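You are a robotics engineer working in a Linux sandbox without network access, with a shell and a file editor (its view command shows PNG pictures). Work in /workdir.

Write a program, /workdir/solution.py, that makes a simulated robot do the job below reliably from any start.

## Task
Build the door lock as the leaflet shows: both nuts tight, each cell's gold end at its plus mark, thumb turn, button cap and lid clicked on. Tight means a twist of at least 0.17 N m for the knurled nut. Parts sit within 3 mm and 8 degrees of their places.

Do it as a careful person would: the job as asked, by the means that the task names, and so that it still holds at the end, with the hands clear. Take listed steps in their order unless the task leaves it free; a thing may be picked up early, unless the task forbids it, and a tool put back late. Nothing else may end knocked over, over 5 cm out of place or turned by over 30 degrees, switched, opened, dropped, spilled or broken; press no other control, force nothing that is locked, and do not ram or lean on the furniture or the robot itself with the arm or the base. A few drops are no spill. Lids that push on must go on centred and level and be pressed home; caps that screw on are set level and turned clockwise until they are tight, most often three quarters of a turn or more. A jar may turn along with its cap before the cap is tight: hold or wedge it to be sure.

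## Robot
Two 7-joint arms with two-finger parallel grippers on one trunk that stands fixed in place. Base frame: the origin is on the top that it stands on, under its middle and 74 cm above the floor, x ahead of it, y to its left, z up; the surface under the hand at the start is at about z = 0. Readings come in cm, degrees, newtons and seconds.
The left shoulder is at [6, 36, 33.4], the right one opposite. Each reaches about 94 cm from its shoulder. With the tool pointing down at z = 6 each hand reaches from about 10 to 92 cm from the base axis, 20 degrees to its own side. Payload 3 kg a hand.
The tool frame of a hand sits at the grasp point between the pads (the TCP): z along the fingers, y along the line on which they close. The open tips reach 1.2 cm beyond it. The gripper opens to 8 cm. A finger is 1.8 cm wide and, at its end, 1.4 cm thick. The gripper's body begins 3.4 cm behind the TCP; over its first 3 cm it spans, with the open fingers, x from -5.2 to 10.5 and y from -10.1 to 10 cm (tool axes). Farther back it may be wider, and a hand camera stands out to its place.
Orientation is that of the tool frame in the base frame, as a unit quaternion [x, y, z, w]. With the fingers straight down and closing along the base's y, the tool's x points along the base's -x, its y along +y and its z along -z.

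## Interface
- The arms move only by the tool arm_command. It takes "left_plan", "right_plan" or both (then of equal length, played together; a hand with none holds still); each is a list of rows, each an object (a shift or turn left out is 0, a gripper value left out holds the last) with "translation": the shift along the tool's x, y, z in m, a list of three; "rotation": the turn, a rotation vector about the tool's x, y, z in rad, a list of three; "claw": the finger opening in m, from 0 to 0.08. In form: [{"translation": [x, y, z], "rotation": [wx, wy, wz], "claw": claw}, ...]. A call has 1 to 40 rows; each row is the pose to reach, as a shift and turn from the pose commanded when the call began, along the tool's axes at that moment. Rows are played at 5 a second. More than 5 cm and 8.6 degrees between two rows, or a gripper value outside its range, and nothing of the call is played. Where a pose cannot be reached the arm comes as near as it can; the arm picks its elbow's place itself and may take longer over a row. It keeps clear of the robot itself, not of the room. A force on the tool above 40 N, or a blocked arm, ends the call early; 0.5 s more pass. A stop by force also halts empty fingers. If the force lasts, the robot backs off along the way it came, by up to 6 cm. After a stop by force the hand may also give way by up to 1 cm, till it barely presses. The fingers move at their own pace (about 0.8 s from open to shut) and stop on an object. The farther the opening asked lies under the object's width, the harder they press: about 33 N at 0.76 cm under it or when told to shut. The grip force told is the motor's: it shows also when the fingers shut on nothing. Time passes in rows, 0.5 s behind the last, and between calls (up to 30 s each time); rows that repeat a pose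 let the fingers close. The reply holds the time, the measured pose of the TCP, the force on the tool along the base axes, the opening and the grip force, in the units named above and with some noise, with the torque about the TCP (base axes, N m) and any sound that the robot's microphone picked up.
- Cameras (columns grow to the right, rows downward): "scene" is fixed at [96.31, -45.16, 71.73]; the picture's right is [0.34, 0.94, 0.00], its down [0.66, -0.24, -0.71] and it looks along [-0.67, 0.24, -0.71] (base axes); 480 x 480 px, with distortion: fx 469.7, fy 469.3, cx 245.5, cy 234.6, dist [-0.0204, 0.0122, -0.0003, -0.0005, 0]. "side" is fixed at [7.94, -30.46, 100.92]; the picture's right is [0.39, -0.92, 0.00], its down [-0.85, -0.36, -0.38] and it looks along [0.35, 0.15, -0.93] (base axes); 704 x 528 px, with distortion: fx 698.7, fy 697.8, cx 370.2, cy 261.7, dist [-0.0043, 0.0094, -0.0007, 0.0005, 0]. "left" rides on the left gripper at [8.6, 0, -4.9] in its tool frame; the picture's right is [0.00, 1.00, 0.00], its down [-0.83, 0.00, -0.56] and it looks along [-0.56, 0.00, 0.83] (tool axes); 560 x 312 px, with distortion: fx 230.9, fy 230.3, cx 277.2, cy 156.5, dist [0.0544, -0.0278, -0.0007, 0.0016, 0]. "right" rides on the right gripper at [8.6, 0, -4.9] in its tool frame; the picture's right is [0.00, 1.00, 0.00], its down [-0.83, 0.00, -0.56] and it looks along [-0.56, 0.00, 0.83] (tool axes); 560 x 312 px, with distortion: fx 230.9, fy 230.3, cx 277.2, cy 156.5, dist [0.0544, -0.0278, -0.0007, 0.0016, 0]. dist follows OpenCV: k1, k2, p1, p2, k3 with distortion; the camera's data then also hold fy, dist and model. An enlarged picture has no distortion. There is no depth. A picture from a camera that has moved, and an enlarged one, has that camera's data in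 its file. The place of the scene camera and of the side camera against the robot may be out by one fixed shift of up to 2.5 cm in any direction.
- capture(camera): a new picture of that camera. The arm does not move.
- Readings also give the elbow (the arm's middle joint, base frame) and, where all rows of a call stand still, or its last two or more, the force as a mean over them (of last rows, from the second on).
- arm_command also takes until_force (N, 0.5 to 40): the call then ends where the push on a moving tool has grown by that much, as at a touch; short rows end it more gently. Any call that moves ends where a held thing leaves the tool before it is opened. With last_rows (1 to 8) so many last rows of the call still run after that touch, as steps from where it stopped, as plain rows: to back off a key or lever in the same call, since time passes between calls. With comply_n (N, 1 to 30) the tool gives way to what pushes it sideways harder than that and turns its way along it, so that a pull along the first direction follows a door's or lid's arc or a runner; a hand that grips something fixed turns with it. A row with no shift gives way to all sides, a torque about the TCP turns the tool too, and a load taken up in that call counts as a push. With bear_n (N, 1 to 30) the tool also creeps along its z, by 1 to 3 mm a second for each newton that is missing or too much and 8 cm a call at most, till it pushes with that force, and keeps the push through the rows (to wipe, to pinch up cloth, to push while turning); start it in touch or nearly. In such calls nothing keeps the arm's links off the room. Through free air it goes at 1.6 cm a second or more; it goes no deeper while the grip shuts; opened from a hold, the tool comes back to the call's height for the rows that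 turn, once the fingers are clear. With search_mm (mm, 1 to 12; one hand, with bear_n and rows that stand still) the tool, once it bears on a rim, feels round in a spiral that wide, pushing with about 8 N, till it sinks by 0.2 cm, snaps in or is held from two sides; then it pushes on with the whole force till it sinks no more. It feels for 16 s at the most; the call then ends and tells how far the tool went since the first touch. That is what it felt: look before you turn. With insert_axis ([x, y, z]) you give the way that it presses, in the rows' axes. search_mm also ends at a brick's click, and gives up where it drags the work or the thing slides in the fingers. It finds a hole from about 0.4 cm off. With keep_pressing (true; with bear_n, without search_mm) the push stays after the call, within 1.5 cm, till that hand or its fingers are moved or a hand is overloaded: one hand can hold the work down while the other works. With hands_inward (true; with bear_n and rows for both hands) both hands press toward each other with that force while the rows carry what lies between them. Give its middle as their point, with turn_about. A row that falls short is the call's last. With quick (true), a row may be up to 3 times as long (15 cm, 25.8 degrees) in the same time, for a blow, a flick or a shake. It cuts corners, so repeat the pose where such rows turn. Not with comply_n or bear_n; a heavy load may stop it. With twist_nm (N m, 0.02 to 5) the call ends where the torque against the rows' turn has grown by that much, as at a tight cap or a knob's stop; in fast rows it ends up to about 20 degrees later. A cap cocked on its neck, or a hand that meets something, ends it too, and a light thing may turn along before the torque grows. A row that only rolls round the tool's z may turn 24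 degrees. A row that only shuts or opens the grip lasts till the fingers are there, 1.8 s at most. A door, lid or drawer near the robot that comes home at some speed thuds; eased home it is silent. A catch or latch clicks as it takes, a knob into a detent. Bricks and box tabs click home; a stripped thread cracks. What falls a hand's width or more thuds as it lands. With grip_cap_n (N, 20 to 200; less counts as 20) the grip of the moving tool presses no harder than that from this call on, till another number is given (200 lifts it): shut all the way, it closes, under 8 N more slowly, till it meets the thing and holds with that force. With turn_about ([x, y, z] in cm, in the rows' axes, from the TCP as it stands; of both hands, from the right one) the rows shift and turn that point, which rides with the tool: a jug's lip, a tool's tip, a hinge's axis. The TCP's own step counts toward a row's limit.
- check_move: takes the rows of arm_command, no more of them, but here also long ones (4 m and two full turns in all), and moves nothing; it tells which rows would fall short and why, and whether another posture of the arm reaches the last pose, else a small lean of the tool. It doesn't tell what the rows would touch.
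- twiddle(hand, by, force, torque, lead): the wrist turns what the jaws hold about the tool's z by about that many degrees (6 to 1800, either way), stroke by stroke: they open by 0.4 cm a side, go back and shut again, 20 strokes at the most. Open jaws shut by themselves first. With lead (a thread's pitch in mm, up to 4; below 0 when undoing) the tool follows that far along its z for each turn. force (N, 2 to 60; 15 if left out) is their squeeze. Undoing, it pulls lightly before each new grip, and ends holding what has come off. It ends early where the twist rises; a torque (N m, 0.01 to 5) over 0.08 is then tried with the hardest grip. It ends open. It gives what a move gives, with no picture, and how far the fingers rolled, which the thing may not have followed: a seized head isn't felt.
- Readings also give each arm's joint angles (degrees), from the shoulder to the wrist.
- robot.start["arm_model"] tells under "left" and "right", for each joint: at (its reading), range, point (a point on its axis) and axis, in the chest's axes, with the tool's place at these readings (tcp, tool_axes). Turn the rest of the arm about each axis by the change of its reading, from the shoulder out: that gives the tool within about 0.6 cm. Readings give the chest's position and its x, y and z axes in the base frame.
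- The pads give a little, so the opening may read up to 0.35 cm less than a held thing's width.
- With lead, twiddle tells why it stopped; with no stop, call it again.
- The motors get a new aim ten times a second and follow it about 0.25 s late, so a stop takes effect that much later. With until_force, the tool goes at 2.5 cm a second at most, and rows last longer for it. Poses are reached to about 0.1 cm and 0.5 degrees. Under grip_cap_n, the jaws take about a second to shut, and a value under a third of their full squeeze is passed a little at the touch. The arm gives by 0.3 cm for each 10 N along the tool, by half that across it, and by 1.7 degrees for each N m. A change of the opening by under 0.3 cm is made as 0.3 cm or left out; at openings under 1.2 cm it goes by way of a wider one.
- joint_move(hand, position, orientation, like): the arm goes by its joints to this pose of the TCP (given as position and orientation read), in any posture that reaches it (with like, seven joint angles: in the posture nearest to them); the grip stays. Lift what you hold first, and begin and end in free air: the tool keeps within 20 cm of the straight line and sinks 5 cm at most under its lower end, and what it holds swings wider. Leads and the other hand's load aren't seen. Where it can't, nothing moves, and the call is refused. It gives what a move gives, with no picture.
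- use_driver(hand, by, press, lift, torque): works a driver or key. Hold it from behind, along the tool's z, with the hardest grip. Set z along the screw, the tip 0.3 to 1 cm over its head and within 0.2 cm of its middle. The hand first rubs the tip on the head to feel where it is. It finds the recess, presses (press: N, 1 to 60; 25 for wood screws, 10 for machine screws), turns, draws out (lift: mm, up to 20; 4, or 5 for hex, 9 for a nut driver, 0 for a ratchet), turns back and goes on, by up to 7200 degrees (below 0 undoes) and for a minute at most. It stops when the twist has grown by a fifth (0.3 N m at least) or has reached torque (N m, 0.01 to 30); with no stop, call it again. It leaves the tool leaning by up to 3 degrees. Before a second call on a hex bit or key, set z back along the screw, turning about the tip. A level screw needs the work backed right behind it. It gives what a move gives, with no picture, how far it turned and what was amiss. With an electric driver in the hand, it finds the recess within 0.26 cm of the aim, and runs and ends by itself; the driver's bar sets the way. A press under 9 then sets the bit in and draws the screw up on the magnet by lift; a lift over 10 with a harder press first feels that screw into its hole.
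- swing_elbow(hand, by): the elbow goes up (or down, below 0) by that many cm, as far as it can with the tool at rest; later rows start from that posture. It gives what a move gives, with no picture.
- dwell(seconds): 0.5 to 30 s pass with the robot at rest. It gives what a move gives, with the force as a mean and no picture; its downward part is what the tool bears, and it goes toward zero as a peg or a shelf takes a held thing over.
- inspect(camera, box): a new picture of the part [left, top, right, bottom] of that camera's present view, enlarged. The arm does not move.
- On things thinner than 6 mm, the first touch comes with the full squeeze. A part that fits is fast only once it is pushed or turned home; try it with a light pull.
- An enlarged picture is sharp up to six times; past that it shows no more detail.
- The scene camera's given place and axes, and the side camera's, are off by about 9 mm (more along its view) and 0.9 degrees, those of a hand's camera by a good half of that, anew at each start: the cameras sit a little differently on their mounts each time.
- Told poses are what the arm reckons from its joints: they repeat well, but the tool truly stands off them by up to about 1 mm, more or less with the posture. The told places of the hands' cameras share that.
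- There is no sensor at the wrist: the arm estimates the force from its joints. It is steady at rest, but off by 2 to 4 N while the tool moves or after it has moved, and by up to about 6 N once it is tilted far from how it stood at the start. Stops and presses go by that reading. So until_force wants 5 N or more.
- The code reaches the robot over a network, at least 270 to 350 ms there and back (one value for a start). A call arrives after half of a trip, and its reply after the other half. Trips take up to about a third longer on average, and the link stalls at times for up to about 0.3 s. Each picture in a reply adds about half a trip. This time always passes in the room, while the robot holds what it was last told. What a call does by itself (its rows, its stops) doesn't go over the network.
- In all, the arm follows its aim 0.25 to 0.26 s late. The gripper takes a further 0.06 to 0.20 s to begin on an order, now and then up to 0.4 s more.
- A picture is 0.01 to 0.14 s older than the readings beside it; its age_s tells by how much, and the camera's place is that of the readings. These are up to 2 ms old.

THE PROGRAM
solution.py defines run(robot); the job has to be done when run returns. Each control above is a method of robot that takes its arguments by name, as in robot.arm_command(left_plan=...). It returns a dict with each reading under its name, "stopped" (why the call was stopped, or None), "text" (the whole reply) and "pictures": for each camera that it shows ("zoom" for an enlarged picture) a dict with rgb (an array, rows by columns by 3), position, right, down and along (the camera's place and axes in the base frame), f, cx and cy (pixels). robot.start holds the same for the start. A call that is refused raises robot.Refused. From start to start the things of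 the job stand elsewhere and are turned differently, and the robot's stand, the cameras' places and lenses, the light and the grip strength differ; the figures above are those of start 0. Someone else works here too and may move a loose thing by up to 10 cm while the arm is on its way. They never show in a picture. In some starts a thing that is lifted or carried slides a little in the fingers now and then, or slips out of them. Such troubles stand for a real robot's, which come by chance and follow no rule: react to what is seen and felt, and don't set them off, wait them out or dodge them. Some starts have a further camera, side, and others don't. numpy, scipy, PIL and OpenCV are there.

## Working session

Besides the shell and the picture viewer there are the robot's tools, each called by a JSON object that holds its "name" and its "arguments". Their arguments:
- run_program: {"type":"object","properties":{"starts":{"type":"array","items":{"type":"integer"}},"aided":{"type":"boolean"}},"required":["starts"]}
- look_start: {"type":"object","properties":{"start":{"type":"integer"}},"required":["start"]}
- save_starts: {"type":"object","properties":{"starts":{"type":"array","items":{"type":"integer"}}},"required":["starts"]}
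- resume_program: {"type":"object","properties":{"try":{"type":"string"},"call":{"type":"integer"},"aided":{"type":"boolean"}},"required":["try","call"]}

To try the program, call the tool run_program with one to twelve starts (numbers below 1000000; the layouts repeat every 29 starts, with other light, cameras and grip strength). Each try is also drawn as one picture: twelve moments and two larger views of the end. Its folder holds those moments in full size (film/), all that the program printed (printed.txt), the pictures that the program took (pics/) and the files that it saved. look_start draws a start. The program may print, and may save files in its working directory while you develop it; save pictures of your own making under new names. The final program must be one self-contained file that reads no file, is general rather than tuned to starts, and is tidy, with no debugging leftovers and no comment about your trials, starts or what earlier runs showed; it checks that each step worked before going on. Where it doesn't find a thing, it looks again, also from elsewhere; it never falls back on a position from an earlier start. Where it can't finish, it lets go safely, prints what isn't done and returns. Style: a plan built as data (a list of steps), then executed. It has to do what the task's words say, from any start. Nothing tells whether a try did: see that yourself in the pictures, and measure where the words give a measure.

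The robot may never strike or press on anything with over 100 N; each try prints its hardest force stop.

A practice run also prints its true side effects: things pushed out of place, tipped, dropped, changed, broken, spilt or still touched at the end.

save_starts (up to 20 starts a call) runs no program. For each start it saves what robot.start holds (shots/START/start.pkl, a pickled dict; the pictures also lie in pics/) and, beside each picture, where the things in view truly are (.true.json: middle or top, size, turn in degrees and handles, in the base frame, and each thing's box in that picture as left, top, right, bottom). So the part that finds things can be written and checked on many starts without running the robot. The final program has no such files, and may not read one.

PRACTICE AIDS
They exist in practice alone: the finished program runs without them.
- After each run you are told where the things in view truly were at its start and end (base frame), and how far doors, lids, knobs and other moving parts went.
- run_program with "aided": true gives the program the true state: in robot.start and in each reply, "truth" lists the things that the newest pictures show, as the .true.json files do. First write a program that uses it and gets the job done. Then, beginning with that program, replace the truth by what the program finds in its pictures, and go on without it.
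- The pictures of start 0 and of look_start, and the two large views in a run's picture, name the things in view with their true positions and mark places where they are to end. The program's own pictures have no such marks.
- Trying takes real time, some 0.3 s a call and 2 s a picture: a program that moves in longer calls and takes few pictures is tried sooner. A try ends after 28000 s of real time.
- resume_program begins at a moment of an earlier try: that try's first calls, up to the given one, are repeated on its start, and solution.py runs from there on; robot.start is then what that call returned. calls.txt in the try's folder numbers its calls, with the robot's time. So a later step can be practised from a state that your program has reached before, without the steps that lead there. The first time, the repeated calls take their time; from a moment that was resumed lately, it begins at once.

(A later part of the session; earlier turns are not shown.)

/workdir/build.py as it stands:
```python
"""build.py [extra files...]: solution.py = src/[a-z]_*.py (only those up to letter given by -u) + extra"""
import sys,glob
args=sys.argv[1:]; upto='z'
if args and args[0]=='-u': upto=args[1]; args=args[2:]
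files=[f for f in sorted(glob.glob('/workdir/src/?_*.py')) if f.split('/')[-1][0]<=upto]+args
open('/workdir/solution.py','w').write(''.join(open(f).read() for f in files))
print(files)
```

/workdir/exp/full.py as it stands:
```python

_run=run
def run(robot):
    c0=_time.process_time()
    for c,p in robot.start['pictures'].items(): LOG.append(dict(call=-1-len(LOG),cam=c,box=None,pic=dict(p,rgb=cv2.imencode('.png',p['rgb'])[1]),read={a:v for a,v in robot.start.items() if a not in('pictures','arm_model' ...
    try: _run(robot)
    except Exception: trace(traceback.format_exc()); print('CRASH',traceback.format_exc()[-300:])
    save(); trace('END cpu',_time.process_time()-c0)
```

```bash
cd /workdir && cat src/g_carry.py src/h_look.py
```

```text
# ---------------------------------------------------------------- choosing hand, grip and posture

@dataclass
class Reach:
    """How a hand comes down to a part that stands, or is to stand, at `part`."""
    cost: float
    part: np.ndarray
    above: np.ndarray
    opening: float


@dataclass
class Carry:
    """One way to take a thing up and set it down. `hold` is the tool's pose in the thing's frame."""
    cost: float
    hand: str
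    thing: Thing
    hold: np.ndarray
    width: float
    take: Reach
    put: Reach


def raised(T, height=CARRY_HEIGHT):
    """The tool drawn back along its own axis to this height."""
    return T @ shift(z=(height - T[2, 3]) / T[2, 2])


def holding(grip, yaw, lean=0.0, aside=0.0):
    """The tool's pose in a part's frame."""
    lift = max(0, 0.25 + 0.9 * np.sin(np.radians(abs(lean))) - grip.tips[2])
    return pose(grip.tips, yaw) @ tool_at((aside, 0, lift), 0, lean) @ shift(z=-TIP)


def hand_gap(tool, boxes, points):
    """The least gap between the hand's boxes and the points or the table."""
    local = apply(inv(tool), points)
    local = local[(np.abs(local) < 13).all(1)]
    out = np.maximum(boxes[:, None, 0] - local, local - boxes[:, None, 1])
    lowest = tool[2, 3] + np.minimum(boxes[:, 0] * tool[2, :3], boxes[:, 1] * tool[2, :3]).sum(1).min()
    return min((norm(out.clip(0)) + out.max(-1).clip(None, 0)).min(initial=9), 3 * lowest)


class Planner:
    def __init__(self, room, bench):
        self.room, self.bench = room, bench
        self.failed = []

    def shun(self, carry):
        """Makes later plans differ from one that did not work."""
        self.failed += [(carry.hand, reach.part @ carry.hold) for reach in (carry.take, carry.put)]

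    def descent(self, hand, tool):
        """The cost of the best way straight down to a tool pose, and the posture from which it starts."""
        best = np.inf, None
        if len(self.room.choices(hand, tool)[0]):
            choices, costs = self.room.choices(hand, raised(tool))
            for q, cost in zip(choices[:18:3], costs[:18:3]):
                if cost < best[0] - 1:
                    best = min(best, (self.room.strain(hand, follow(hand, q, tool, 3)).max(), q), key=lambda b: b[0])
        return best

    def reach(self, hand, thing, at, hold, width, spares):
        """The best Reach to a thing at a pose, among the turns in which the thing looks the same."""
        points = self.bench.skin(at[:3, 3], 12, [thing])
        best = Reach(np.inf, at, None, 0)
        for yaw in np.arange(0, 360, thing.kind.period):
            part = at @ pose(yaw=yaw)
            gaps = [hand_gap(part @ hold, hand_boxes(width + spare, width), points) for spare in spares]
            spare, gap = next(((s, g) for s, g in zip(spares, gaps) if g > 0.4), (spares[-1], gaps[-1]))
            crowding = 0.6 / gap + (spare < spares[0]) if gap > 0.03 else np.inf
            crowding += 4 * sum(h == hand and norm(untwist(inv(T) @ part @ hold) * [8, 8, 8, 1, 1, 1]) < 25 for h, T in self.failed)
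            if crowding + 2 < best.cost:
                cost, above = self.descent(hand, part @ hold)
                if cost + crowding < best.cost:
                    best = Reach(cost + crowding, part, above, width + spare)
        return best

    def takes(self, thing, grips, slants=((0, 0),), at=None):
        """Every way to take a thing up, where it is or `at` another pose, as Carry with no place to go."""
        found = []
        for hand, grip, (lean, aside) in itertools.product(HANDS, grips, slants):
            for yaw in grip.yaws:
                hold = holding(grip, yaw, lean, aside)
                take = self.reach(hand, thing, thing.at if at is None else at, hold, grip.width, (1.8, 1.2, 0.7))
                if take.cost < np.inf:
                    found.append(Carry(take.cost + abs(lean) / 8 + 4 * abs(aside), hand, thing, hold, grip.width, take, None))
        return sorted(found, key=lambda carry: carry.cost)

    def deliver(self, takes, goal):
        """The best of these ways to take a thing that also sets it down at the goal."""
        best = None
        for take in takes:
            if best is None or take.cost + 2 < best.cost:
                put = self.reach(take.hand, take.thing, goal, take.hold, take.width, (0.9, 0.5))
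                if take.cost + put.cost < (np.inf if best is None else best.cost):
                    best = replace(take, cost=take.cost + put.cost, put=put)
        return best

    def direct(self, thing, seat, at=None):
        return self.deliver(self.takes(thing, thing.kind.grips[:1], at=at), seat)

    def free_spots(self, thing):
        """Clear places on the table near the base, the best for both hands first."""
        base = self.bench.first(BASE).at
        spots = apply(base, list(itertools.product(range(-42, 43, 3), range(-15, 19, 3), [0])))
        others = self.bench.skin(base[:3, 3], 70, [thing])
        clear = cdist(spots[:, :2], others[::3, :2]).min(1) - thing.kind.radius
        awkward = sum(np.abs(norm((spots - s)[:, :2]) - 50) for s in SHOULDER.values()) / 6 - np.minimum(clear, 6)
        chosen = []
        for k in np.argsort(awkward):
            if clear[k] > 2 and all(norm(spots[k] - spot) > 7 for spot in chosen):
                chosen.append(spots[k])
        return chosen

    def relay(self, thing, seat):
        """A Carry to a free place from which the thing can be taken to its seat."""
        if not any(self.reach(hand, thing, seat, holding(thing.kind.grips[0], yaw), thing.kind.grips[0].width, (0.5,)).cost < np.inf
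                   for hand in HANDS for yaw in thing.kind.grips[0].yaws):
            return None
        for aside, lean in itertools.product((0, 0.45), (0, 15, 30, 45)):
            takes = self.takes(thing, thing.kind.grips, set(itertools.product((lean, -lean), (aside, -aside))))[:6]
            best = None
            for count, spot in enumerate(self.free_spots(thing)[:12] if takes else []):
                for yaw in np.arange(0, thing.kind.period, 45):
                    there = pose(spot, yaw + yaw_of(seat))
                    first = self.deliver(takes, there)
                    if first and (best is None or first.cost + 6 < best.cost):
                        second = self.direct(thing, seat, there)
                        if second and (best is None or first.cost + second.take.cost < best.cost):
                            best = replace(first, cost=first.cost + second.take.cost)
                if best and best.cost < 16 + 3 * count:
                    break
            if best:
                return best
        return None

    def aside(self, carry):
        """The same Carry, to a free place on the table."""
        spots = self.free_spots(carry.thing)
        ways = (self.deliver([replace(carry, cost=0)], pose(spot, yaw))
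                for spot in spots for yaw in np.arange(0, carry.thing.kind.period, 90))
        return next(filter(None, ways), None)


# ---------------------------------------------------------------- looking round

LOOSE = sorted((RACK, *PARTS), key=lambda kind: -kind.radius)


class Station:
    """The robot at its table: moves the hands about and keeps track of what lies where."""

    def __init__(self, robot):
        self.room, self.bench = Room(), Bench()
        self.link = Link(robot, self.room)
        self.arms = {hand: Arm(hand, self.link, self.room) for hand in HANDS}

    @property
    def base(self):
        return self.bench.first(BASE)

    # -- moving

    def rise(self, arm):
        if arm.at[2, 3] < CARRY_HEIGHT - 1:
            arm.line(raised(arm.aim))

    def waits(self, hand):
        return np.abs(JOINT_WEIGHT * (self.room.posture[hand] - self.room.parked[hand])).max() < 15

    def park(self, arm):
        if not self.waits(arm.name):
            self.rise(arm)
            arm.travel(self.room.parked[arm.name])

    def go(self, arm, posture):
        self.rise(arm)
        self.park(self.arms[OTHER[arm.name]])
        arm.travel(posture)

    def go_look(self, point, distances, hands=HANDS, yaws=range(0, 360, 45)):
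        """Brings a hand's camera over a point, and gives that arm."""
        options = []
        for hand, distance, lean, yaw in itertools.product(hands, distances, (30, 15, 0), yaws):
            tool = tool_at((0, 0, 0), yaw + yaw_of(self.base.at), lean)
            tool = shift(*(point - apply(tool @ MOUNT, [0, 0, distance]))) @ tool
            q, cost = self.room.choices(hand, tool)
            if len(q):
                options.append((cost[0] + (yaw % 180 > 0) + (30 - lean) / 8 + 3 * self.waits(hand), hand, q[0]))
        if not options:
            raise Trouble('no hand can look there')
        _, hand, q = min(options, key=lambda option: option[0])
        self.go(self.arms[hand], q)
        return self.arms[hand]

    # -- seeing

    def view(self, arm, picture, thing):
        """A picture with the solids that may hide parts of a thing in it."""
        return picture, [*self.bench.solids(thing.xy, thing.kind.radius + 10, [thing]),
                         *placed(finger_solids(arm.width), picture.tool)]

    def in_sight(self, arm, picture, points, without=()):
        """Which points show well in a hand's picture."""
        eye = picture.at[:3, 3]
        local = apply(inv(picture.at), points)
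        clear = picture.inside(picture.pixels(local), 3) & (norm(local[:, :2]) < 1.4 * local[:, 2])
        clear &= norm((points - eye)[:, :2]) < 1.3 * (eye - points)[:, 2]
        solids = [*self.bench.solids(eye, 99, without), *self.room.tall, *placed(finger_solids(arm.width), picture.tool)]
        clear[clear] = ~blocked(eye, points[clear], solids) & ~self.room.hides(eye, points[clear], arm.name)
        return clear

    def shows(self, arm, picture, thing):
        """The share of a thing's top that would show in the picture; none if the picture's border cuts it."""
        if not picture.inside(picture.project(thing.surround(0))).all():
            return 0.0
        top = apply(thing.at, np.vstack(list(probes(thing.kind)[0].values())) + [0, 0, 0.05])
        return self.in_sight(arm, picture, top, [thing]).mean()

    def examine(self, arm, thing):
        """Takes a close look at where a thing is thought to be and sets its pose right; tells whether it is there."""
        picture = arm.close_up(thing.surround(1))
        at = identify(self.view(arm, picture, thing), thing.kind, pose((*thing.xy, self.bench.ground(thing)), yaw_of(thing.at)))
        trace('examine', thing.kind.name, LAST[2][:3, 3], yaw_of(LAST[2]), *LAST[:2], at is not None, truly(self.link, thing.kind, LAST[2]))
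        if at is not None:
            thing.at = at
        return at is not None

    def notice(self, arm):
        """Forgets the things that have left their places in the hand's view, and adds those that are lacking."""
        picture = arm.picture()
        for thing in [t for t in self.bench.things if t.kind in PARTS and not t.fitted]:
            unlike = likeness(picture, thing.kind, thing.at) < 0.4 or abs(thing.at[2, 3] - self.bench.ground(thing)) > 0.3
            if unlike and self.shows(arm, picture, thing) > 0.9 and not self.examine(arm, thing):
                self.bench.forget(thing)
        eye = picture.at[:3, 3]
        for kind in filter(self.bench.lacks, LOOSE):
            for score, at in spot(picture, kind, eye, 1.3 * eye[2], self.bench.lacks(kind) + 2,
                                  usable=lambda points: self.in_sight(arm, picture, points)):
                thing = Thing(kind, at)
                if (score > 0.36 and self.bench.lacks(kind) and self.bench.has_room(thing)
                        and self.shows(arm, picture, thing) > 0.75 and (trace('  hit', kind.name, score) or True)
                        and self.examine(arm, thing) and self.bench.has_room(thing)):
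                    self.bench.things.append(thing)
        return picture

    def search(self, kinds, around):
        """Looks over the table, near a point first and then again from other heights, till none of these kinds is lacking."""
        grid = apply(self.base.at, list(itertools.product(range(-51, 52, 3), range(-27, 34, 3), [0.7])))
        grid = grid[~blocked(np.array([*self.base.xy, 999]), grid, self.base.solids + self.room.tall)]
        for distances in ((30, 35), (23, 40)):
            unseen = grid
            while len(unseen) > len(grid) / 60 and any(map(self.bench.lacks, kinds)):
                worth = (cdist(unseen, unseen) < 18) @ np.exp(-norm(unseen[:, :2] - around[:2]) / 20)
                target = unseen[worth.argmax()]
                unseen = unseen[norm(unseen - target) > 6]
                with suppress(Trouble):
                    arm = self.go_look(target, distances)
                    trace('station', arm.name, apply(inv(self.base.at), target), self.link.readings['t'])
                    unseen = unseen[~self.in_sight(arm, self.notice(arm), unseen)]

    # -- getting to know the place

    def survey(self):
        """Finds the base, the leaflet and the parts, and tells at which end of each slot the plus mark is."""
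        leaflet = self.find_base()
        for arm in sorted(self.arms.values(), key=lambda arm: self.waits(arm.name)):
            plus_ends = next(filter(None, (self.calibrate(arm, way) for way in (0, 15, 30))), None)
            if not plus_ends:
                raise Trouble(f'the {arm.name} camera does not show the base clearly')
            self.notice(arm)
        self.room.tall = [LEAFLET_STAND.moved(self.base.at @ leaflet)]
        self.search(LOOSE, self.base.xy)
        return plus_ends

    def find_base(self):
        """Finds the base in any picture and makes sure of it from above; tells the leaflet's pose in its frame."""
        pictures, guesses = [Picture(data) for data in self.link.robot.start['pictures'].values()], []
        for attempt in range(6):
            guesses += [hit for picture in pictures for hit in spot(picture, BASE, (35, 0), 55)[:1]]
            guesses.sort(key=lambda hit: hit[0])
            trace('base', [round(g[0], 2) for g in guesses])
            pictures = []
            with suppress(Trouble):
                if not guesses or guesses[-1][0] < 0.65 - 0.05 * attempt:
                    pictures = self.draw_back(15 * attempt)
                    continue
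                guess = guesses.pop()[1]
                self.bench.things = [Thing(BASE, guess, True)]
                self.room.furnish(guess, BEHIND_BASE.moved(guess))
                pictures = [self.go_look(apply(guess, [0, 13, 0]), (38, 44), yaws=range(10 * attempt, 360, 45)).picture()]
                base = self.locate(pictures[0], BASE, guess, 6)
                leaflet = self.locate(pictures[0], LEAFLET, base @ shift(y=26), 12)
                trace('leaflet', untwist(inv(base) @ leaflet))
                self.base.at = base
                self.room.furnish(base, LEAFLET_STAND.moved(leaflet))
                return inv(base) @ leaflet
        raise Trouble('the base and the leaflet are not to be found')

    def draw_back(self, swing):
        """Takes the hands up and outward, and gives new pictures from all cameras."""
        for arm in self.arms.values():
            arm.travel(folded(arm.q[0] + swing * np.sign(SHOULDER[arm.name][1]), *FOLDS[3]))
        return [Picture(self.link.call('capture', camera=name)['pictures'][name]) for name in self.link.robot.start['pictures']]

    def locate(self, picture, kind, guess, reach):
        """The pose of a large thing that stands within reach of a guess and is turned about the same."""
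        hiding = placed(finger_solids(8), picture.tool)
        fits = [(*fit([(picture, hiding)], kind.solids, at, (3, 2, 0.3, 1, 1, 4), kind.radius / 12), score)
                for score, at in spot(picture, kind, guess[:3, 3], reach, 2, yaw_of(guess) + np.arange(-10, 11, 5))]
        trace('locate', kind.name, [(untwist(inv(guess) @ f[0])[[0, 1, 5]].round(1).tolist(), round(f[1], 2), round(f[2], 2)) for f in fits])
        at, edges, colours = max(fits, key=lambda item: item[1] * item[2], default=(None, 0, 0))
        if edges < 0.45 or colours < 0.3:
            raise Trouble(f'the {kind.name} is not in view')
        return pose((*at[:2, 3], 0), yaw_of(at))

    def calibrate(self, arm, way):
        """Finds how the camera sits on the hand, from the fingers and the level base, and reads the plus marks."""
        with suppress(Trouble):
            self.go_look(self.base.at[:3, 3], (23, 27), [arm.name], range(way, 360, 45))
            arm.grip(7)
            whole = arm.picture()
            arm.mount, _ = mount_by_fingers(whole, arm.width)
            whole.at = whole.tool @ MOUNT @ arm.mount
            base = self.locate(whole, BASE, self.base.at, 5)
            holder, works = (arm.close_up(apply(base, [(x * side, y, 2) for x in (0, 11) for y in (-6, 6)])) for side in (-1, 1))
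            marks = arm.close_up(apply(arm.at, np.vstack([m.points for m in finger_marks(arm.width)])))
            views = [(picture, placed(finger_solids(arm.width), picture.tool)) for picture in (whole, holder, works)]
            for _ in range(3):
                arm.mount, fingers = mount_by_fingers(marks, arm.width, arm.mount)
                for picture, _ in views:
                    picture.at = picture.tool @ MOUNT @ arm.mount
                seen, edges = fit(views, BASE.solids, base, (1, 1, 1, 2, 2, 3))
                arm.mount = mount_by_base(whole, seen)
                base = whole.tool @ MOUNT @ arm.mount @ inv(whole.at) @ seen
            gold = [[sample(shade(holder, 'gold'), holder.project(apply(seen, plus_mark(slot, end)))[None]).mean()
                     for end in (1, -1)] for slot in SLOTS]
            lead = np.array(gold) @ [1, -1]
            trace('calibrated', arm.name, untwist(arm.mount), base[:3, 3], yaw_of(base), seen[2, 3], fingers, edges, lead)
            if fingers > 0.35 and edges > 0.6 and np.abs(lead).min() > 0.25:
                self.base.at = pose((*base[:2, 3], 0), yaw_of(base))
                return np.sign(lead).tolist()
        return None
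```

```bash
cd /workdir && cat src/i_steps.py src/j_work.py; cat lib.py t_plan.py grab.py
```

```text
# ---------------------------------------------------------------- the leaflet's steps

@dataclass
class Step:
    """A part and its seat in the base's frame.

    The part meets its guides `entry` above the seat and is let go `stop` above it. `finish` is what makes it fast.
    """
    kind: Kind
    seat: np.ndarray
    entry: float
    finish: str = ''
    stop: float = 0.0


COVER_SEAT = shift(4.3, 0, DECK)
COVER_TOP = DECK + 3.4


def leaflet_steps(plus_ends):
    """The plan, for a holder with its plus marks at these ends (1 or -1 along y)."""
    return [*(Step(CELL, pose((x, 0, DECK), 90 - 90 * end), 1.0, 'press', 0.5) for x, end in zip(SLOTS, plus_ends)),
            Step(BUZZER, shift(*RING, DECK), 0.4),
            Step(BOLT, shift(BOLT_PIN[0] + 2.14, BOLT_PIN[1], DECK), 1.05),
            Step(BOARD, shift(1.3, -3.22, 2.2), 0.75),
            Step(MOTOR, shift(*CRADLE, DECK), 0.4),
            Step(LARGE_GEAR, shift(*SPINDLE, 2.2), 4.55),
            Step(SMALL_GEAR, shift(*POST, 2.2), 1.75),
            Step(COVER, COVER_SEAT, 5.1),
            *(Step(NUT, shift(*stud, COVER_TOP), 0.9, 'screw', 0.6) for stud in STUDS),
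            Step(CAP, COVER_SEAT @ shift(*STEM, 3.4), 0.65, 'click'),
            Step(TURN, shift(*SPINDLE, DECK + 4.6), 0.5, 'click'),
            Step(LID, shift(-6.3, 0, DECK), 3.4, 'click')]


# ---------------------------------------------------------------- handling the parts
# How far a pose may be off its guess, along and about the axes.

LYING = (0.4, 0.4, 0.04, 0.05, 0.05, 5)
STANDING = (0.2, 0.2, 0.15, 0.05, 0.05, 0.3)
HELD_LEVEL = (0.5, 0.1, 0.5, 0.1, 0.1, 2)
HELD_TILTED = (0.5, 0.1, 0.5, 2, 12, 3)
SEATED = (0.3, 0.3, 0.3, 3, 3, 4)
NUT_TORQUE_NM = 0.26
NUT_PITCH_MM = 1.0


class Builder(Station):
    """Carries out the steps. `carry` is what a hand holds now, with the hold as last seen."""

    def __init__(self, robot):
        super().__init__(robot)
        self.planner = Planner(self.room, self.bench)
        self.carry = None

    def do(self, step):
        """Fits one part; after a trouble it clears the hands, looks for what has gone and plans anew."""
        self.planner.failed = []
        for _ in range(10):
            carry = None
            try:
                self.clear_hands()
                while self.bench.gaps:
                    self.search(PARTS, self.bench.gaps.pop())
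                carry, direct = self.plan(step)
                trace('==', step.kind.name, 'direct' if direct else 'relay', carry.hand, carry.cost, carry.width, np.degrees(np.arccos(-carry.hold[2, 2])), self.link.readings['t'])
                self.take(carry)
                if direct:
                    return self.fit_in(step)
                self.set_down()
            except Trouble as trouble:
                print(f'Trouble with the {step.kind.name}: {trouble}.')
                if carry:
                    self.planner.shun(carry)
        raise Trouble(f'the {step.kind.name} could not be fitted')

    def plan(self, step):
        """A Carry for the step's part, and whether it leads to the seat or to a better place on the table."""
        if not self.bench.loose(step.kind):
            self.search([step.kind], self.base.xy)
        seat, things = self.base.at @ step.seat @ shift(z=step.stop), self.bench.loose(step.kind)
        carries = list(filter(None, (self.planner.direct(thing, seat) for thing in things)))
        if carries:
            return min(carries, key=lambda carry: carry.cost), True
        carry = next(filter(None, (self.planner.relay(thing, seat) for thing in things)), None)
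        if not carry:
            raise Trouble('no hand can take it' if things else 'it is not to be found')
        return carry, False

    # -- taking and putting

    def take(self, carry):
        arm, thing = self.arms[carry.hand], carry.thing
        self.go(arm, carry.take.above)
        arm.grip(carry.take.opening)
        thing.at = carry.take.part
        self.notice(arm)
        if thing in self.bench.things and not self.examine(arm, thing):
            self.bench.forget(thing)
        tool = thing.at @ carry.hold
        if thing not in self.bench.things or norm(apply(thing.at - carry.take.part, thing.kind.points)).max() > 2:
            raise Trouble('it is not where it was')
        self.approach(arm, raised(tool, max(thing.points[:, 2].max() + TIP + 1, tool[2, 3] + 2.5)))
        view = self.view(arm, arm.close_up(thing.surround(0.3)), thing)
        at, edges = fit([view], thing.kind.solids, thing.at, LYING)
        trace('near', untwist(inv(thing.at) @ at), edges, truly(self.link, thing.kind, at))
        if edges < 0.35:
            raise Trouble('it is not under the hand')
        thing.at, tool = at, at @ carry.hold
        if hand_gap(tool, hand_boxes(carry.take.opening), self.bench.skin(thing.xy, 12, [thing])) < -0.1:
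            raise Trouble('there is no room for the fingers')
        self.approach(arm, tool)
        width = arm.grip(0)
        self.carry = replace(carry, width=width)
        arm.load = max(EMPTY_HAND, norm(apply(inv(carry.hold), thing.kind.points)).max() + 1)
        trace('grip', untwist(inv(tool) @ arm.at), width, carry.width, arm.reading('grip_force'))
        if not -0.2 - 0.14 * carry.width < width - carry.width < 0.3:
            self.let_go(arm, carry.take.opening, at)
            raise Trouble('the fingers did not get it right')
        self.rise(arm)

    def approach(self, arm, goal):
        if arm.line(goal, 0.5, until_force=12):
            raise Trouble('the hand met something')

    def look_in_hand(self, arm):
        """Sets the hold right by a picture, since a part may lie off the middle or slide in the fingers."""
        carry, thing = self.carry, self.carry.thing
        if abs(arm.width - carry.width) > 0.2 + 0.1 * carry.width:
            raise Trouble('it has slipped')
        thing.at = arm.at @ inv(carry.hold)
        view = self.view(arm, arm.close_up(thing.surround(0.5)), thing)
        tool, solids = view[0].tool, placed(thing.kind.solids, inv(carry.hold))
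        level, tilted = (fit([view], solids, tool, spread, 0.55) for spread in (HELD_LEVEL, HELD_TILTED))
        seen, edges = tilted if tilted[1] > level[1] + 0.08 else level
        trace('in hand', untwist(inv(tool) @ level[0]), level[1], untwist(inv(tool) @ tilted[0]), tilted[1], arm.width)
        if edges < 0.4:
            raise Trouble('it lies askew in the fingers')
        carry.hold = carry.hold @ inv(seen) @ tool

    def let_go(self, arm, opening, at):
        self.carry.thing.at, self.carry, arm.load = at, None, EMPTY_HAND
        arm.grip(opening)

    def set_down(self):
        arm, put = self.arms[self.carry.hand], self.carry.put
        self.go(arm, put.above)
        with suppress(Trouble):
            self.look_in_hand(arm)
        goal = put.part @ self.carry.hold
        self.approach(arm, shift(z=1.5) @ goal)
        arm.line(shift(z=-0.1) @ goal, 0.2, until_force=8)
        trace('set down', (arm.at - goal)[:3, 3], arm.reading('force'))
        self.let_go(arm, put.opening, put.part)
        self.rise(arm)

    def clear_hands(self):
        """Puts aside what a hand still holds, or notes that it has gone."""
        if self.carry:
            arm, thing = self.arms[self.carry.hand], self.carry.thing
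            if arm.width < 0.3:
                trace('DROPPED', thing.kind.name, arm.at[:3, 3], [(T[:3, 3].round(1).tolist(), t) for T, t in true_now(self.link, thing.kind)])
                self.let_go(arm, 0, pose((*arm.at[:2, 3], 0)))
                self.bench.forget(thing)
            else:
                self.rise(arm)
                self.carry = self.planner.aside(self.carry) or self.carry
                self.set_down()

    # -- fitting

    def fit_in(self, step):
        arm, thing = self.arms[self.carry.hand], self.carry.thing
        host = self.bench.first(COVER) if step.kind is CAP else self.base
        seat = inv(self.base.at @ (COVER_SEAT if step.kind is CAP else np.eye(4))) @ self.carry.put.part
        self.go(arm, self.carry.put.above)
        clicks = self.link.clicks
        for _ in range(3):
            place = self.line_up(arm, step, host, seat)
            if self.lower(arm, step, place):
                break
            arm.line(shift(z=step.entry + 0.5) @ arm.aim, 0.5)
        else:
            raise Trouble('it does not go into its seat')
        home = shift(z=-step.stop) @ place
        self.let_go(arm, self.carry.put.opening if step.finish != 'screw' else 0, home)
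        thing.fitted = True
        if step.finish == 'screw':
            self.screw(arm, step)
        if step.finish in ('press', 'click'):
            self.press(arm, thing, clicks + (step.finish == 'click'))
        arm.line(raised(arm.aim, 13))
        self.check_seat(arm, thing, host, shift(z=-step.stop) @ seat)

    def line_up(self, arm, step, host, seat):
        """Holds the part near its seat, sees both in one view and brings it over the seat; tells where to let it go."""
        over = shift(z=step.entry - step.stop)
        aside = max(0.0, 2 * (step.kind.radius - 3.8))
        arm.line(shift(z=1.3) @ over @ host.at @ seat @ self.carry.hold @ shift(x=-aside))
        self.look_in_hand(arm)
        seen, edges = fit([self.view(arm, arm.picture(), host)], host.kind.solids, host.at, STANDING)
        trace('host', untwist(inv(host.at) @ seen), edges)
        place = (seen if edges > 0.35 else host.at) @ seat
        place = pose(place[:3, 3], yaw_of(place))
        if aside:
            arm.line(shift(z=1.3) @ over @ place @ self.carry.hold)
        self.approach(arm, shift(z=0.4) @ over @ place @ self.carry.hold)
        trace('over seat', untwist(inv(arm.aim) @ arm.at), arm.reading('force'))
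        return place

    def lower(self, arm, step, place):
        """Lowers the part by feel, searching round where it catches; tells whether it got down."""
        def short():
            return (arm.at @ inv(self.carry.hold) - place)[2, 3] > (0.5 if step.kind is CELL else 0.25)

        stopped = arm.line(shift(z=-0.1) @ place @ self.carry.hold, 0.12, until_force=8)
        trace('down', stopped, (arm.at @ inv(self.carry.hold) - place)[:3, 3], arm.reading('force'))
        for force in () if step.kind is CELL else (6, 12):
            if short():
                arm.bear(force, 3, search_mm=3)
                trace('searched', (arm.at @ inv(self.carry.hold) - place)[:3, 3], arm.reading('force'))
                self.look_in_hand(arm)
        if arm.width < 0.3:
            raise Trouble('it has slipped')
        return not short()

    def press(self, arm, thing, clicks):
        """Presses a part home with the shut fingertips, till it is down and the clicks have been heard."""
        top = tool_at(apply(thing.at, [0, 0, thing.kind.height + TIP]), yaw_of(arm.aim @ POINTING_DOWN))
        arm.line(shift(z=1.4) @ top)
        arm.grip(0)
        for _ in range(3):
            arm.line(shift(z=-0.2) @ top, 0.15, until_force=8)
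            trace('touch', (arm.at - top)[:3, 3], arm.reading('force'))
            arm.bear(30, 8)
            trace('pressed', (arm.at - top)[:3, 3], arm.reading('force'), self.link.clicks - clicks)
            if (arm.at - top)[2, 3] < 0.3 and self.link.clicks >= clicks:
                return
            arm.line(shift(z=1.0) @ top, 0.5)
        trace('NOT HOME', thing.kind.name)

    def screw(self, arm, step):
        """Turns the nut down till it stands the twist twice in a row."""
        start, turned, stalls = arm.at, 0.0, 0
        for _ in range(10):
            reply = self.link.call('twiddle', hand=arm.name, by=720, force=30, torque=NUT_TORQUE_NM, lead=NUT_PITCH_MM)
            arm.aim, rolled = arm.at, abs(reply.get('fingers rolled', 0))
            turned += rolled
            stalls = (1 + (stalls and rolled < 90)) * ('twist' in str(reply['stopped']))
            trace('twiddle', (arm.at - start)[:3, 3], rolled, reply.get('strokes'), arm.reading('force'), arm.width, stalls)
            if stalls == 2:
                return
            sunk = min(turned / 360 * NUT_PITCH_MM / 10, step.stop)
            arm.line(tool_at(start[:3, 3] - [0, 0, sunk], yaw_of(arm.aim @ POINTING_DOWN)), 0.2, until_force=10)
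        trace('NOT TIGHT')

    def check_seat(self, arm, thing, host, seat):
        picture = arm.close_up(thing.surround(4))
        seen, _ = fit([self.view(arm, picture, host)], host.kind.solids, host.at, STANDING, 0.25)
        at, edges = fit([self.view(arm, picture, thing)], thing.kind.solids, seen @ seat, SEATED)
        off = untwist(inv(seen @ seat) @ at)
        trace('seated', off, edges, likeness(picture, thing.kind, at), likeness(picture, thing.kind, at @ turn(z=180)), truly(self.link, thing.kind, host.at @ seat))
        thing.at = host.at @ seat


def run(robot):
    builder = B[0] = Builder(robot)
    left = leaflet_steps((1, 1, 1, 1))
    try:
        left = leaflet_steps(builder.survey())
        while left:
            builder.do(left[0])
            left.pop(0)
    except Trouble as trouble:
        print(f'Stopped: {trouble}.')
    with suppress(Trouble):
        builder.clear_hands()
    for arm in builder.arms.values():
        with suppress(Trouble):
            builder.park(arm)
    print('Not done: ' + ', '.join(step.kind.name for step in left) if left else 'The lock is built.')
import glob,pickle,sys,json,time
for _f in sorted(glob.glob('/workdir/src/?_*.py')): exec(compile(open(_f).read(),_f,'exec'))
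from montage import montage
from truth import things as _things
KIND={'dead bolt':BOLT,'round buzzer':BUZZER,'worm motor':MOTOR,'large gear':LARGE_GEAR,'small gear':SMALL_GEAR,'circuit board':BOARD,'lock cover':COVER,'teal cell':CELL,'knurled nut':NUT,'thumb turn':TURN,'red button cap':CAP,'battery lid':LID}
def true_pose(t):
    k=KIND[t['name']]; T=pose((*t['centre'][:2],t['centre'][2]-t['size'][2]/2 if t['centre'][2]-t['size'][2]/2>.12 else 0),t['yaw'])
    return T@shift(-1.22+.1) if k is MOTOR else T
def true_things(s):
    th=_things(s); th=th.values() if isinstance(th,dict) else th
    return [(KIND[t['name']],true_pose(t)) for t in th if t['name'] in KIND]
def start(s): return pickle.load(open(f'/workdir/shots/{s}/start.pkl','rb'))
def overlay(pic,solids,T,hiding=(),k=1,gain=.7,im=None,colour=(255,0,255)):
    if im is None: im=cv2.resize((255*(pic.rgb[...,::-1]/255.)**gain).astype('u1'),None,fx=k,fy=k,interpolation=cv2.INTER_CUBIC)
    P,n=outline(pic,solids,T,hiding)
    for p in pic.project(apply(T,P)): cv2.circle(im,(int(((p[0]+.5)*k-.5)*16),int(((p[1]+.5)*k-.5)*16)),9,colour,-1,cv2.LINE_AA,4)
    return im
KINDS={k.name:k for k in (BASE,CELL,BUZZER,BOLT,BOARD,MOTOR,LARGE_GEAR,SMALL_GEAR,COVER,NUT,CAP,TURN,LID,RACK,LEAFLET)}
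def load(run):
    L=pickle.load(open(glob.glob(f'/workdir/runs/{run:03d}_*/log.pkl' if isinstance(run,int) else f'/workdir/runs/{run}/log.pkl')[0],'rb')); out={}
    for e in L: out[e['call']]=e
    return out
def pic(e,mount=None):
    p=Picture(dict(e['pic'],rgb=cv2.imdecode(e['pic']['rgb'],1)))
    if e['cam'] in HANDS: p.tool=p.told@inv(MOUNT); p.tool[:3,3]=e['read'][e['cam']+'_position']; p.at=p.tool@MOUNT@(e['state']['mount'][e['cam']] if mount is None else mount); p.opening=e['read'][e['cam']+'_gripper_width']
    return p
def state(e): return [Thing(KINDS[n],T,f) for n,T,f in e['state']['things']]
def draw(e,k=1,mount=None):
    p=pic(e,mount); th=[t for t in state(e) if t.kind is not LEAFLET]; im=None; F=placed(finger_solids(p.opening),p.tool) if e['cam'] in HANDS else []
    for t in th: im=overlay(p,t.kind.solids,t.at,[s for u in th if u is not t and norm(u.xy-t.xy)<20 for s in u.solids]+F,k,im=im)
    return overlay(p,finger_marks(p.opening),p.tool,(),k,im=im,colour=(0,255,255)) if F else im
from lib import *
P=pickle.load(open('plates.pkl','rb'))
def world(s):
    B=pose(P[s][:3,3],round(yaw_of(P[s])/45)*45)
    room=Room(); d=start(s)
    for h in HANDS: room.posture[h]=np.array(d[h+'_joint angles'])*SENSE[h]
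    room.furnish(B,LEAFLET_STAND.moved(B@shift(1.5,26)))
    bench=Bench(); bench.things=[Thing(BASE,B,True)]+[Thing(k,T) for k,T in true_things(s)]
    return B,room,bench
if __name__=='__main__':
  for s in map(int,sys.argv[1:]):
    t=time.time(); B,room,bench=world(s); pl=Planner(room,bench)
    print(s,B[:2,3].round(),yaw_of(B).round(),[tool_pose(h,q)[:3,3].round().tolist() for h,q in room.parked.items()],round(time.time()-t,1),end=': ')
    for st in leaflet_steps((1,-1,1,-1)):
        L=bench.loose(st.kind)
        if not L: print(st.kind.name,'?',end=', '); continue
        cs=[c for c in (pl.direct(t,B@st.seat@shift(z=st.stop)) for t in L) if c]
        if cs:
            c=min(cs,key=lambda c:c.cost); print(f'{st.kind.name[:5]} {c.hand[0]} {c.take.cost:.0f}+{c.put.cost:.0f}',end=', '); th=c.thing
        else:
            th=L[0]; t1=time.time(); c=pl.relay(th,B@st.seat@shift(z=st.stop))
            print(st.kind.name.upper(),apply(inv(B),th.at[:3,3])[:2].round(),c and f'{c.hand[0]} {c.cost:.0f} w{c.width} lean{np.degrees(np.arccos(-c.hold[2,2])):.0f} {time.time()-t1:.0f}s',end=', ')
        th.at=B@st.seat; th.fitted=True
    print(round(time.time()-t,1))
from lib import *
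# grab.py cols scale run:call ...  (raw pictures; +call draws overlay)
ims=[];C={}
for a in sys.argv[3:]:
    r,c=a.split(':'); L=C.setdefault(r,None) or load(r if '_' in r else int(r)); C={r:L}; k=float(sys.argv[2])
    ims.append(draw(L[int(c)],k) if c[0]=='+' else cv2.resize(pic(L[int(c)]).rgb[...,::-1],None,fx=k,fy=k,interpolation=cv2.INTER_CUBIC))
montage(ims,'view/a.png',int(sys.argv[1]),1,sys.argv[3:])
```

```bash
cd /workdir && python build.py exp/dev.py exp/full.py && cd /tmp && python -c "
import ast,builtins
src=open('/workdir/solution.py').read()
t=ast.parse(src)
g={}
exec(compile(src,'s','exec'),g)
# crude undefined-name check
import symtable
def walk(st):
    for s in st.get_symbols():
        if s.is_global() and s.is_referenced() and s.get_name() not in g and not hasattr(builtins,s.get_name()): print('undefined',s.get_name(),st.get_name())
    for c in st.get_children(): walk(c)
walk(symtable.symtable(src,'s','exec'))
print('ok')
"; cd /workdir; timeout 500 python t_plan.py 0 1 2 3 4 5
```

```text
['/workdir/src/a_geom.py', '/workdir/src/b_arm.py', '/workdir/src/c_motion.py', '/workdir/src/d_shapes.py', '/workdir/src/e_vision.py', '/workdir/src/f_bench.py', '/workdir/src/g_carry.py', '/workdir/src/h_look.py', '/workdir/src/i_steps.py', '/workdir/src/j_work.py', 'exp/dev.py', 'exp/full.py']
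undefined h top
undefined k top
undefined s top
undefined z top
undefined i top
undefined j top
undefined x top
undefined y top
undefined side top
ok
0 [ 31. -16.] -45.0 [[38.0, 17.0, 69.0], [-22.0, -64.0, 49.0]] 0.4: cell l 2+11, cell l 6+11, cell l 7+11, cell l 7+11, buzze l 2+6, bolt l 3+11, board l 5+2, MOTOR [-30.  -0.] r 23 w5.0 lean45 1s, large l 5+4, small r 4+7, cover r 2+5, nut r 2+8, nut r 2+3, butto r 2+14, thumb l 2+2, lid l 7+2, 6.4
1 [ 31. -24.] -90.0 [[42.0, 26.0, 69.0], [-22.0, -64.0, 49.0]] 0.4: cell l 2+11, cell l 2+11, cell l 6+11, CELL [-11.  21.] l 8 w1.4 lean0 1s, buzze l 3+7, BOLT [18.  0.] l 10 w2.0 lean15 1s, board l 2+4, motor l 8+6, large l 4+4, small l 2+6, COVER [37. 23.] r 4 w4.2 lean0 0s, nut r 5+13, nut r 10+12, BUTTON CAP [12. 13.] r 7 w1.9 lean0 1s, THUMB TURN [31.  9.] r 6 w0.9 lean0 0s, lid l 2+2, 9.1
2 [ 31. -24.] -90.0 [[42.0, 26.0, 69.0], [-22.0, -64.0, 49.0]] 0.4: cell l 2+11, cell l 2+11, cell l 2+11, cell l 3+12, BUZZER [  8. -12.] l 11 w1.4 lean15 1s, BOLT [38. -9.] r 15 w2.0 lean0 0s, board l 5+3, motor l 3+6, large l 4+4, small l 9+6, COVER [30. 14.] r 5 w4.2 lean0 0s, nut r 8+13, NUT [22. -6.] r 17 w2.4 lean15 2s, BUTTON CAP [15.  7.] r 15 w1.9 lean0 2s, THUMB TURN [16.  0.] r 20 w0.9 lean15 1s, lid r 2+11, 10.9
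3 [ 31. -16.] -45.0 [[38.0, 17.0, 69.0], [-22.0, -64.0, 49.0]] 0.4: cell l 2+11, cell l 4+11, CELL [-19.  -4.] r 13 w1.4 lean0 0s, CELL [-8. 22.] r 13 w5.0 lean15 1s, buzze r 2+8, BOLT [  9. -10.] l 17 w6.4 lean0 1s, BOARD [ -9. -18.] l 16 w1.4 lean15 0s, MOTOR [-15.  19.] l 11 w5.0 lean0 0s, large r 2+7, small l 2+5, cover r 1+5, nut l 2+2, nut r 3+3, butto l 2+4, thumb l 5+2, lid l 2+2, 8.2
4 [ 31. -17.] -45.0 [[38.0, 17.0, 69.0], [-22.0, -64.0, 49.0]] 0.4: cell l 5+11, cell r 4+18, CELL [-11.  10.] l 9 w1.4 lean0 1s, CELL [-18.  21.] r 10 w1.4 lean0 1s, BUZZER [ 9. -8.] l 13 w1.4 lean0 4s, BOLT [ -2. -14.] l 12 w6.4 lean15 1s, board l 7+2, MOTOR [-27.   2.] r 13 w1.8 lean15 0s, large r 2+7, small l 3+5, cover r 1+5, nut l 2+2, nut l 4+2, butto l 3+4, thumb l 4+2, lid l 2+2, 12.8
5 [ 35. -20.] -45.0 [[38.0, 17.0, 69.0], [-22.0, -64.0, 49.0]] 0.4: cell l 4+11, cell l 7+11, cell r 2+18, CELL [-11.  21.] r 14 w1.4 lean0 0s, buzze l 3+6, bolt l 3+11, board l 5+2, motor l 7+5, large r 2+6, small l 3+5, cover r 1+4, nut r 2+6, nut r 2+3, butto l 2+4, thumb l 4+2, lid l 2+2, 6.7
```

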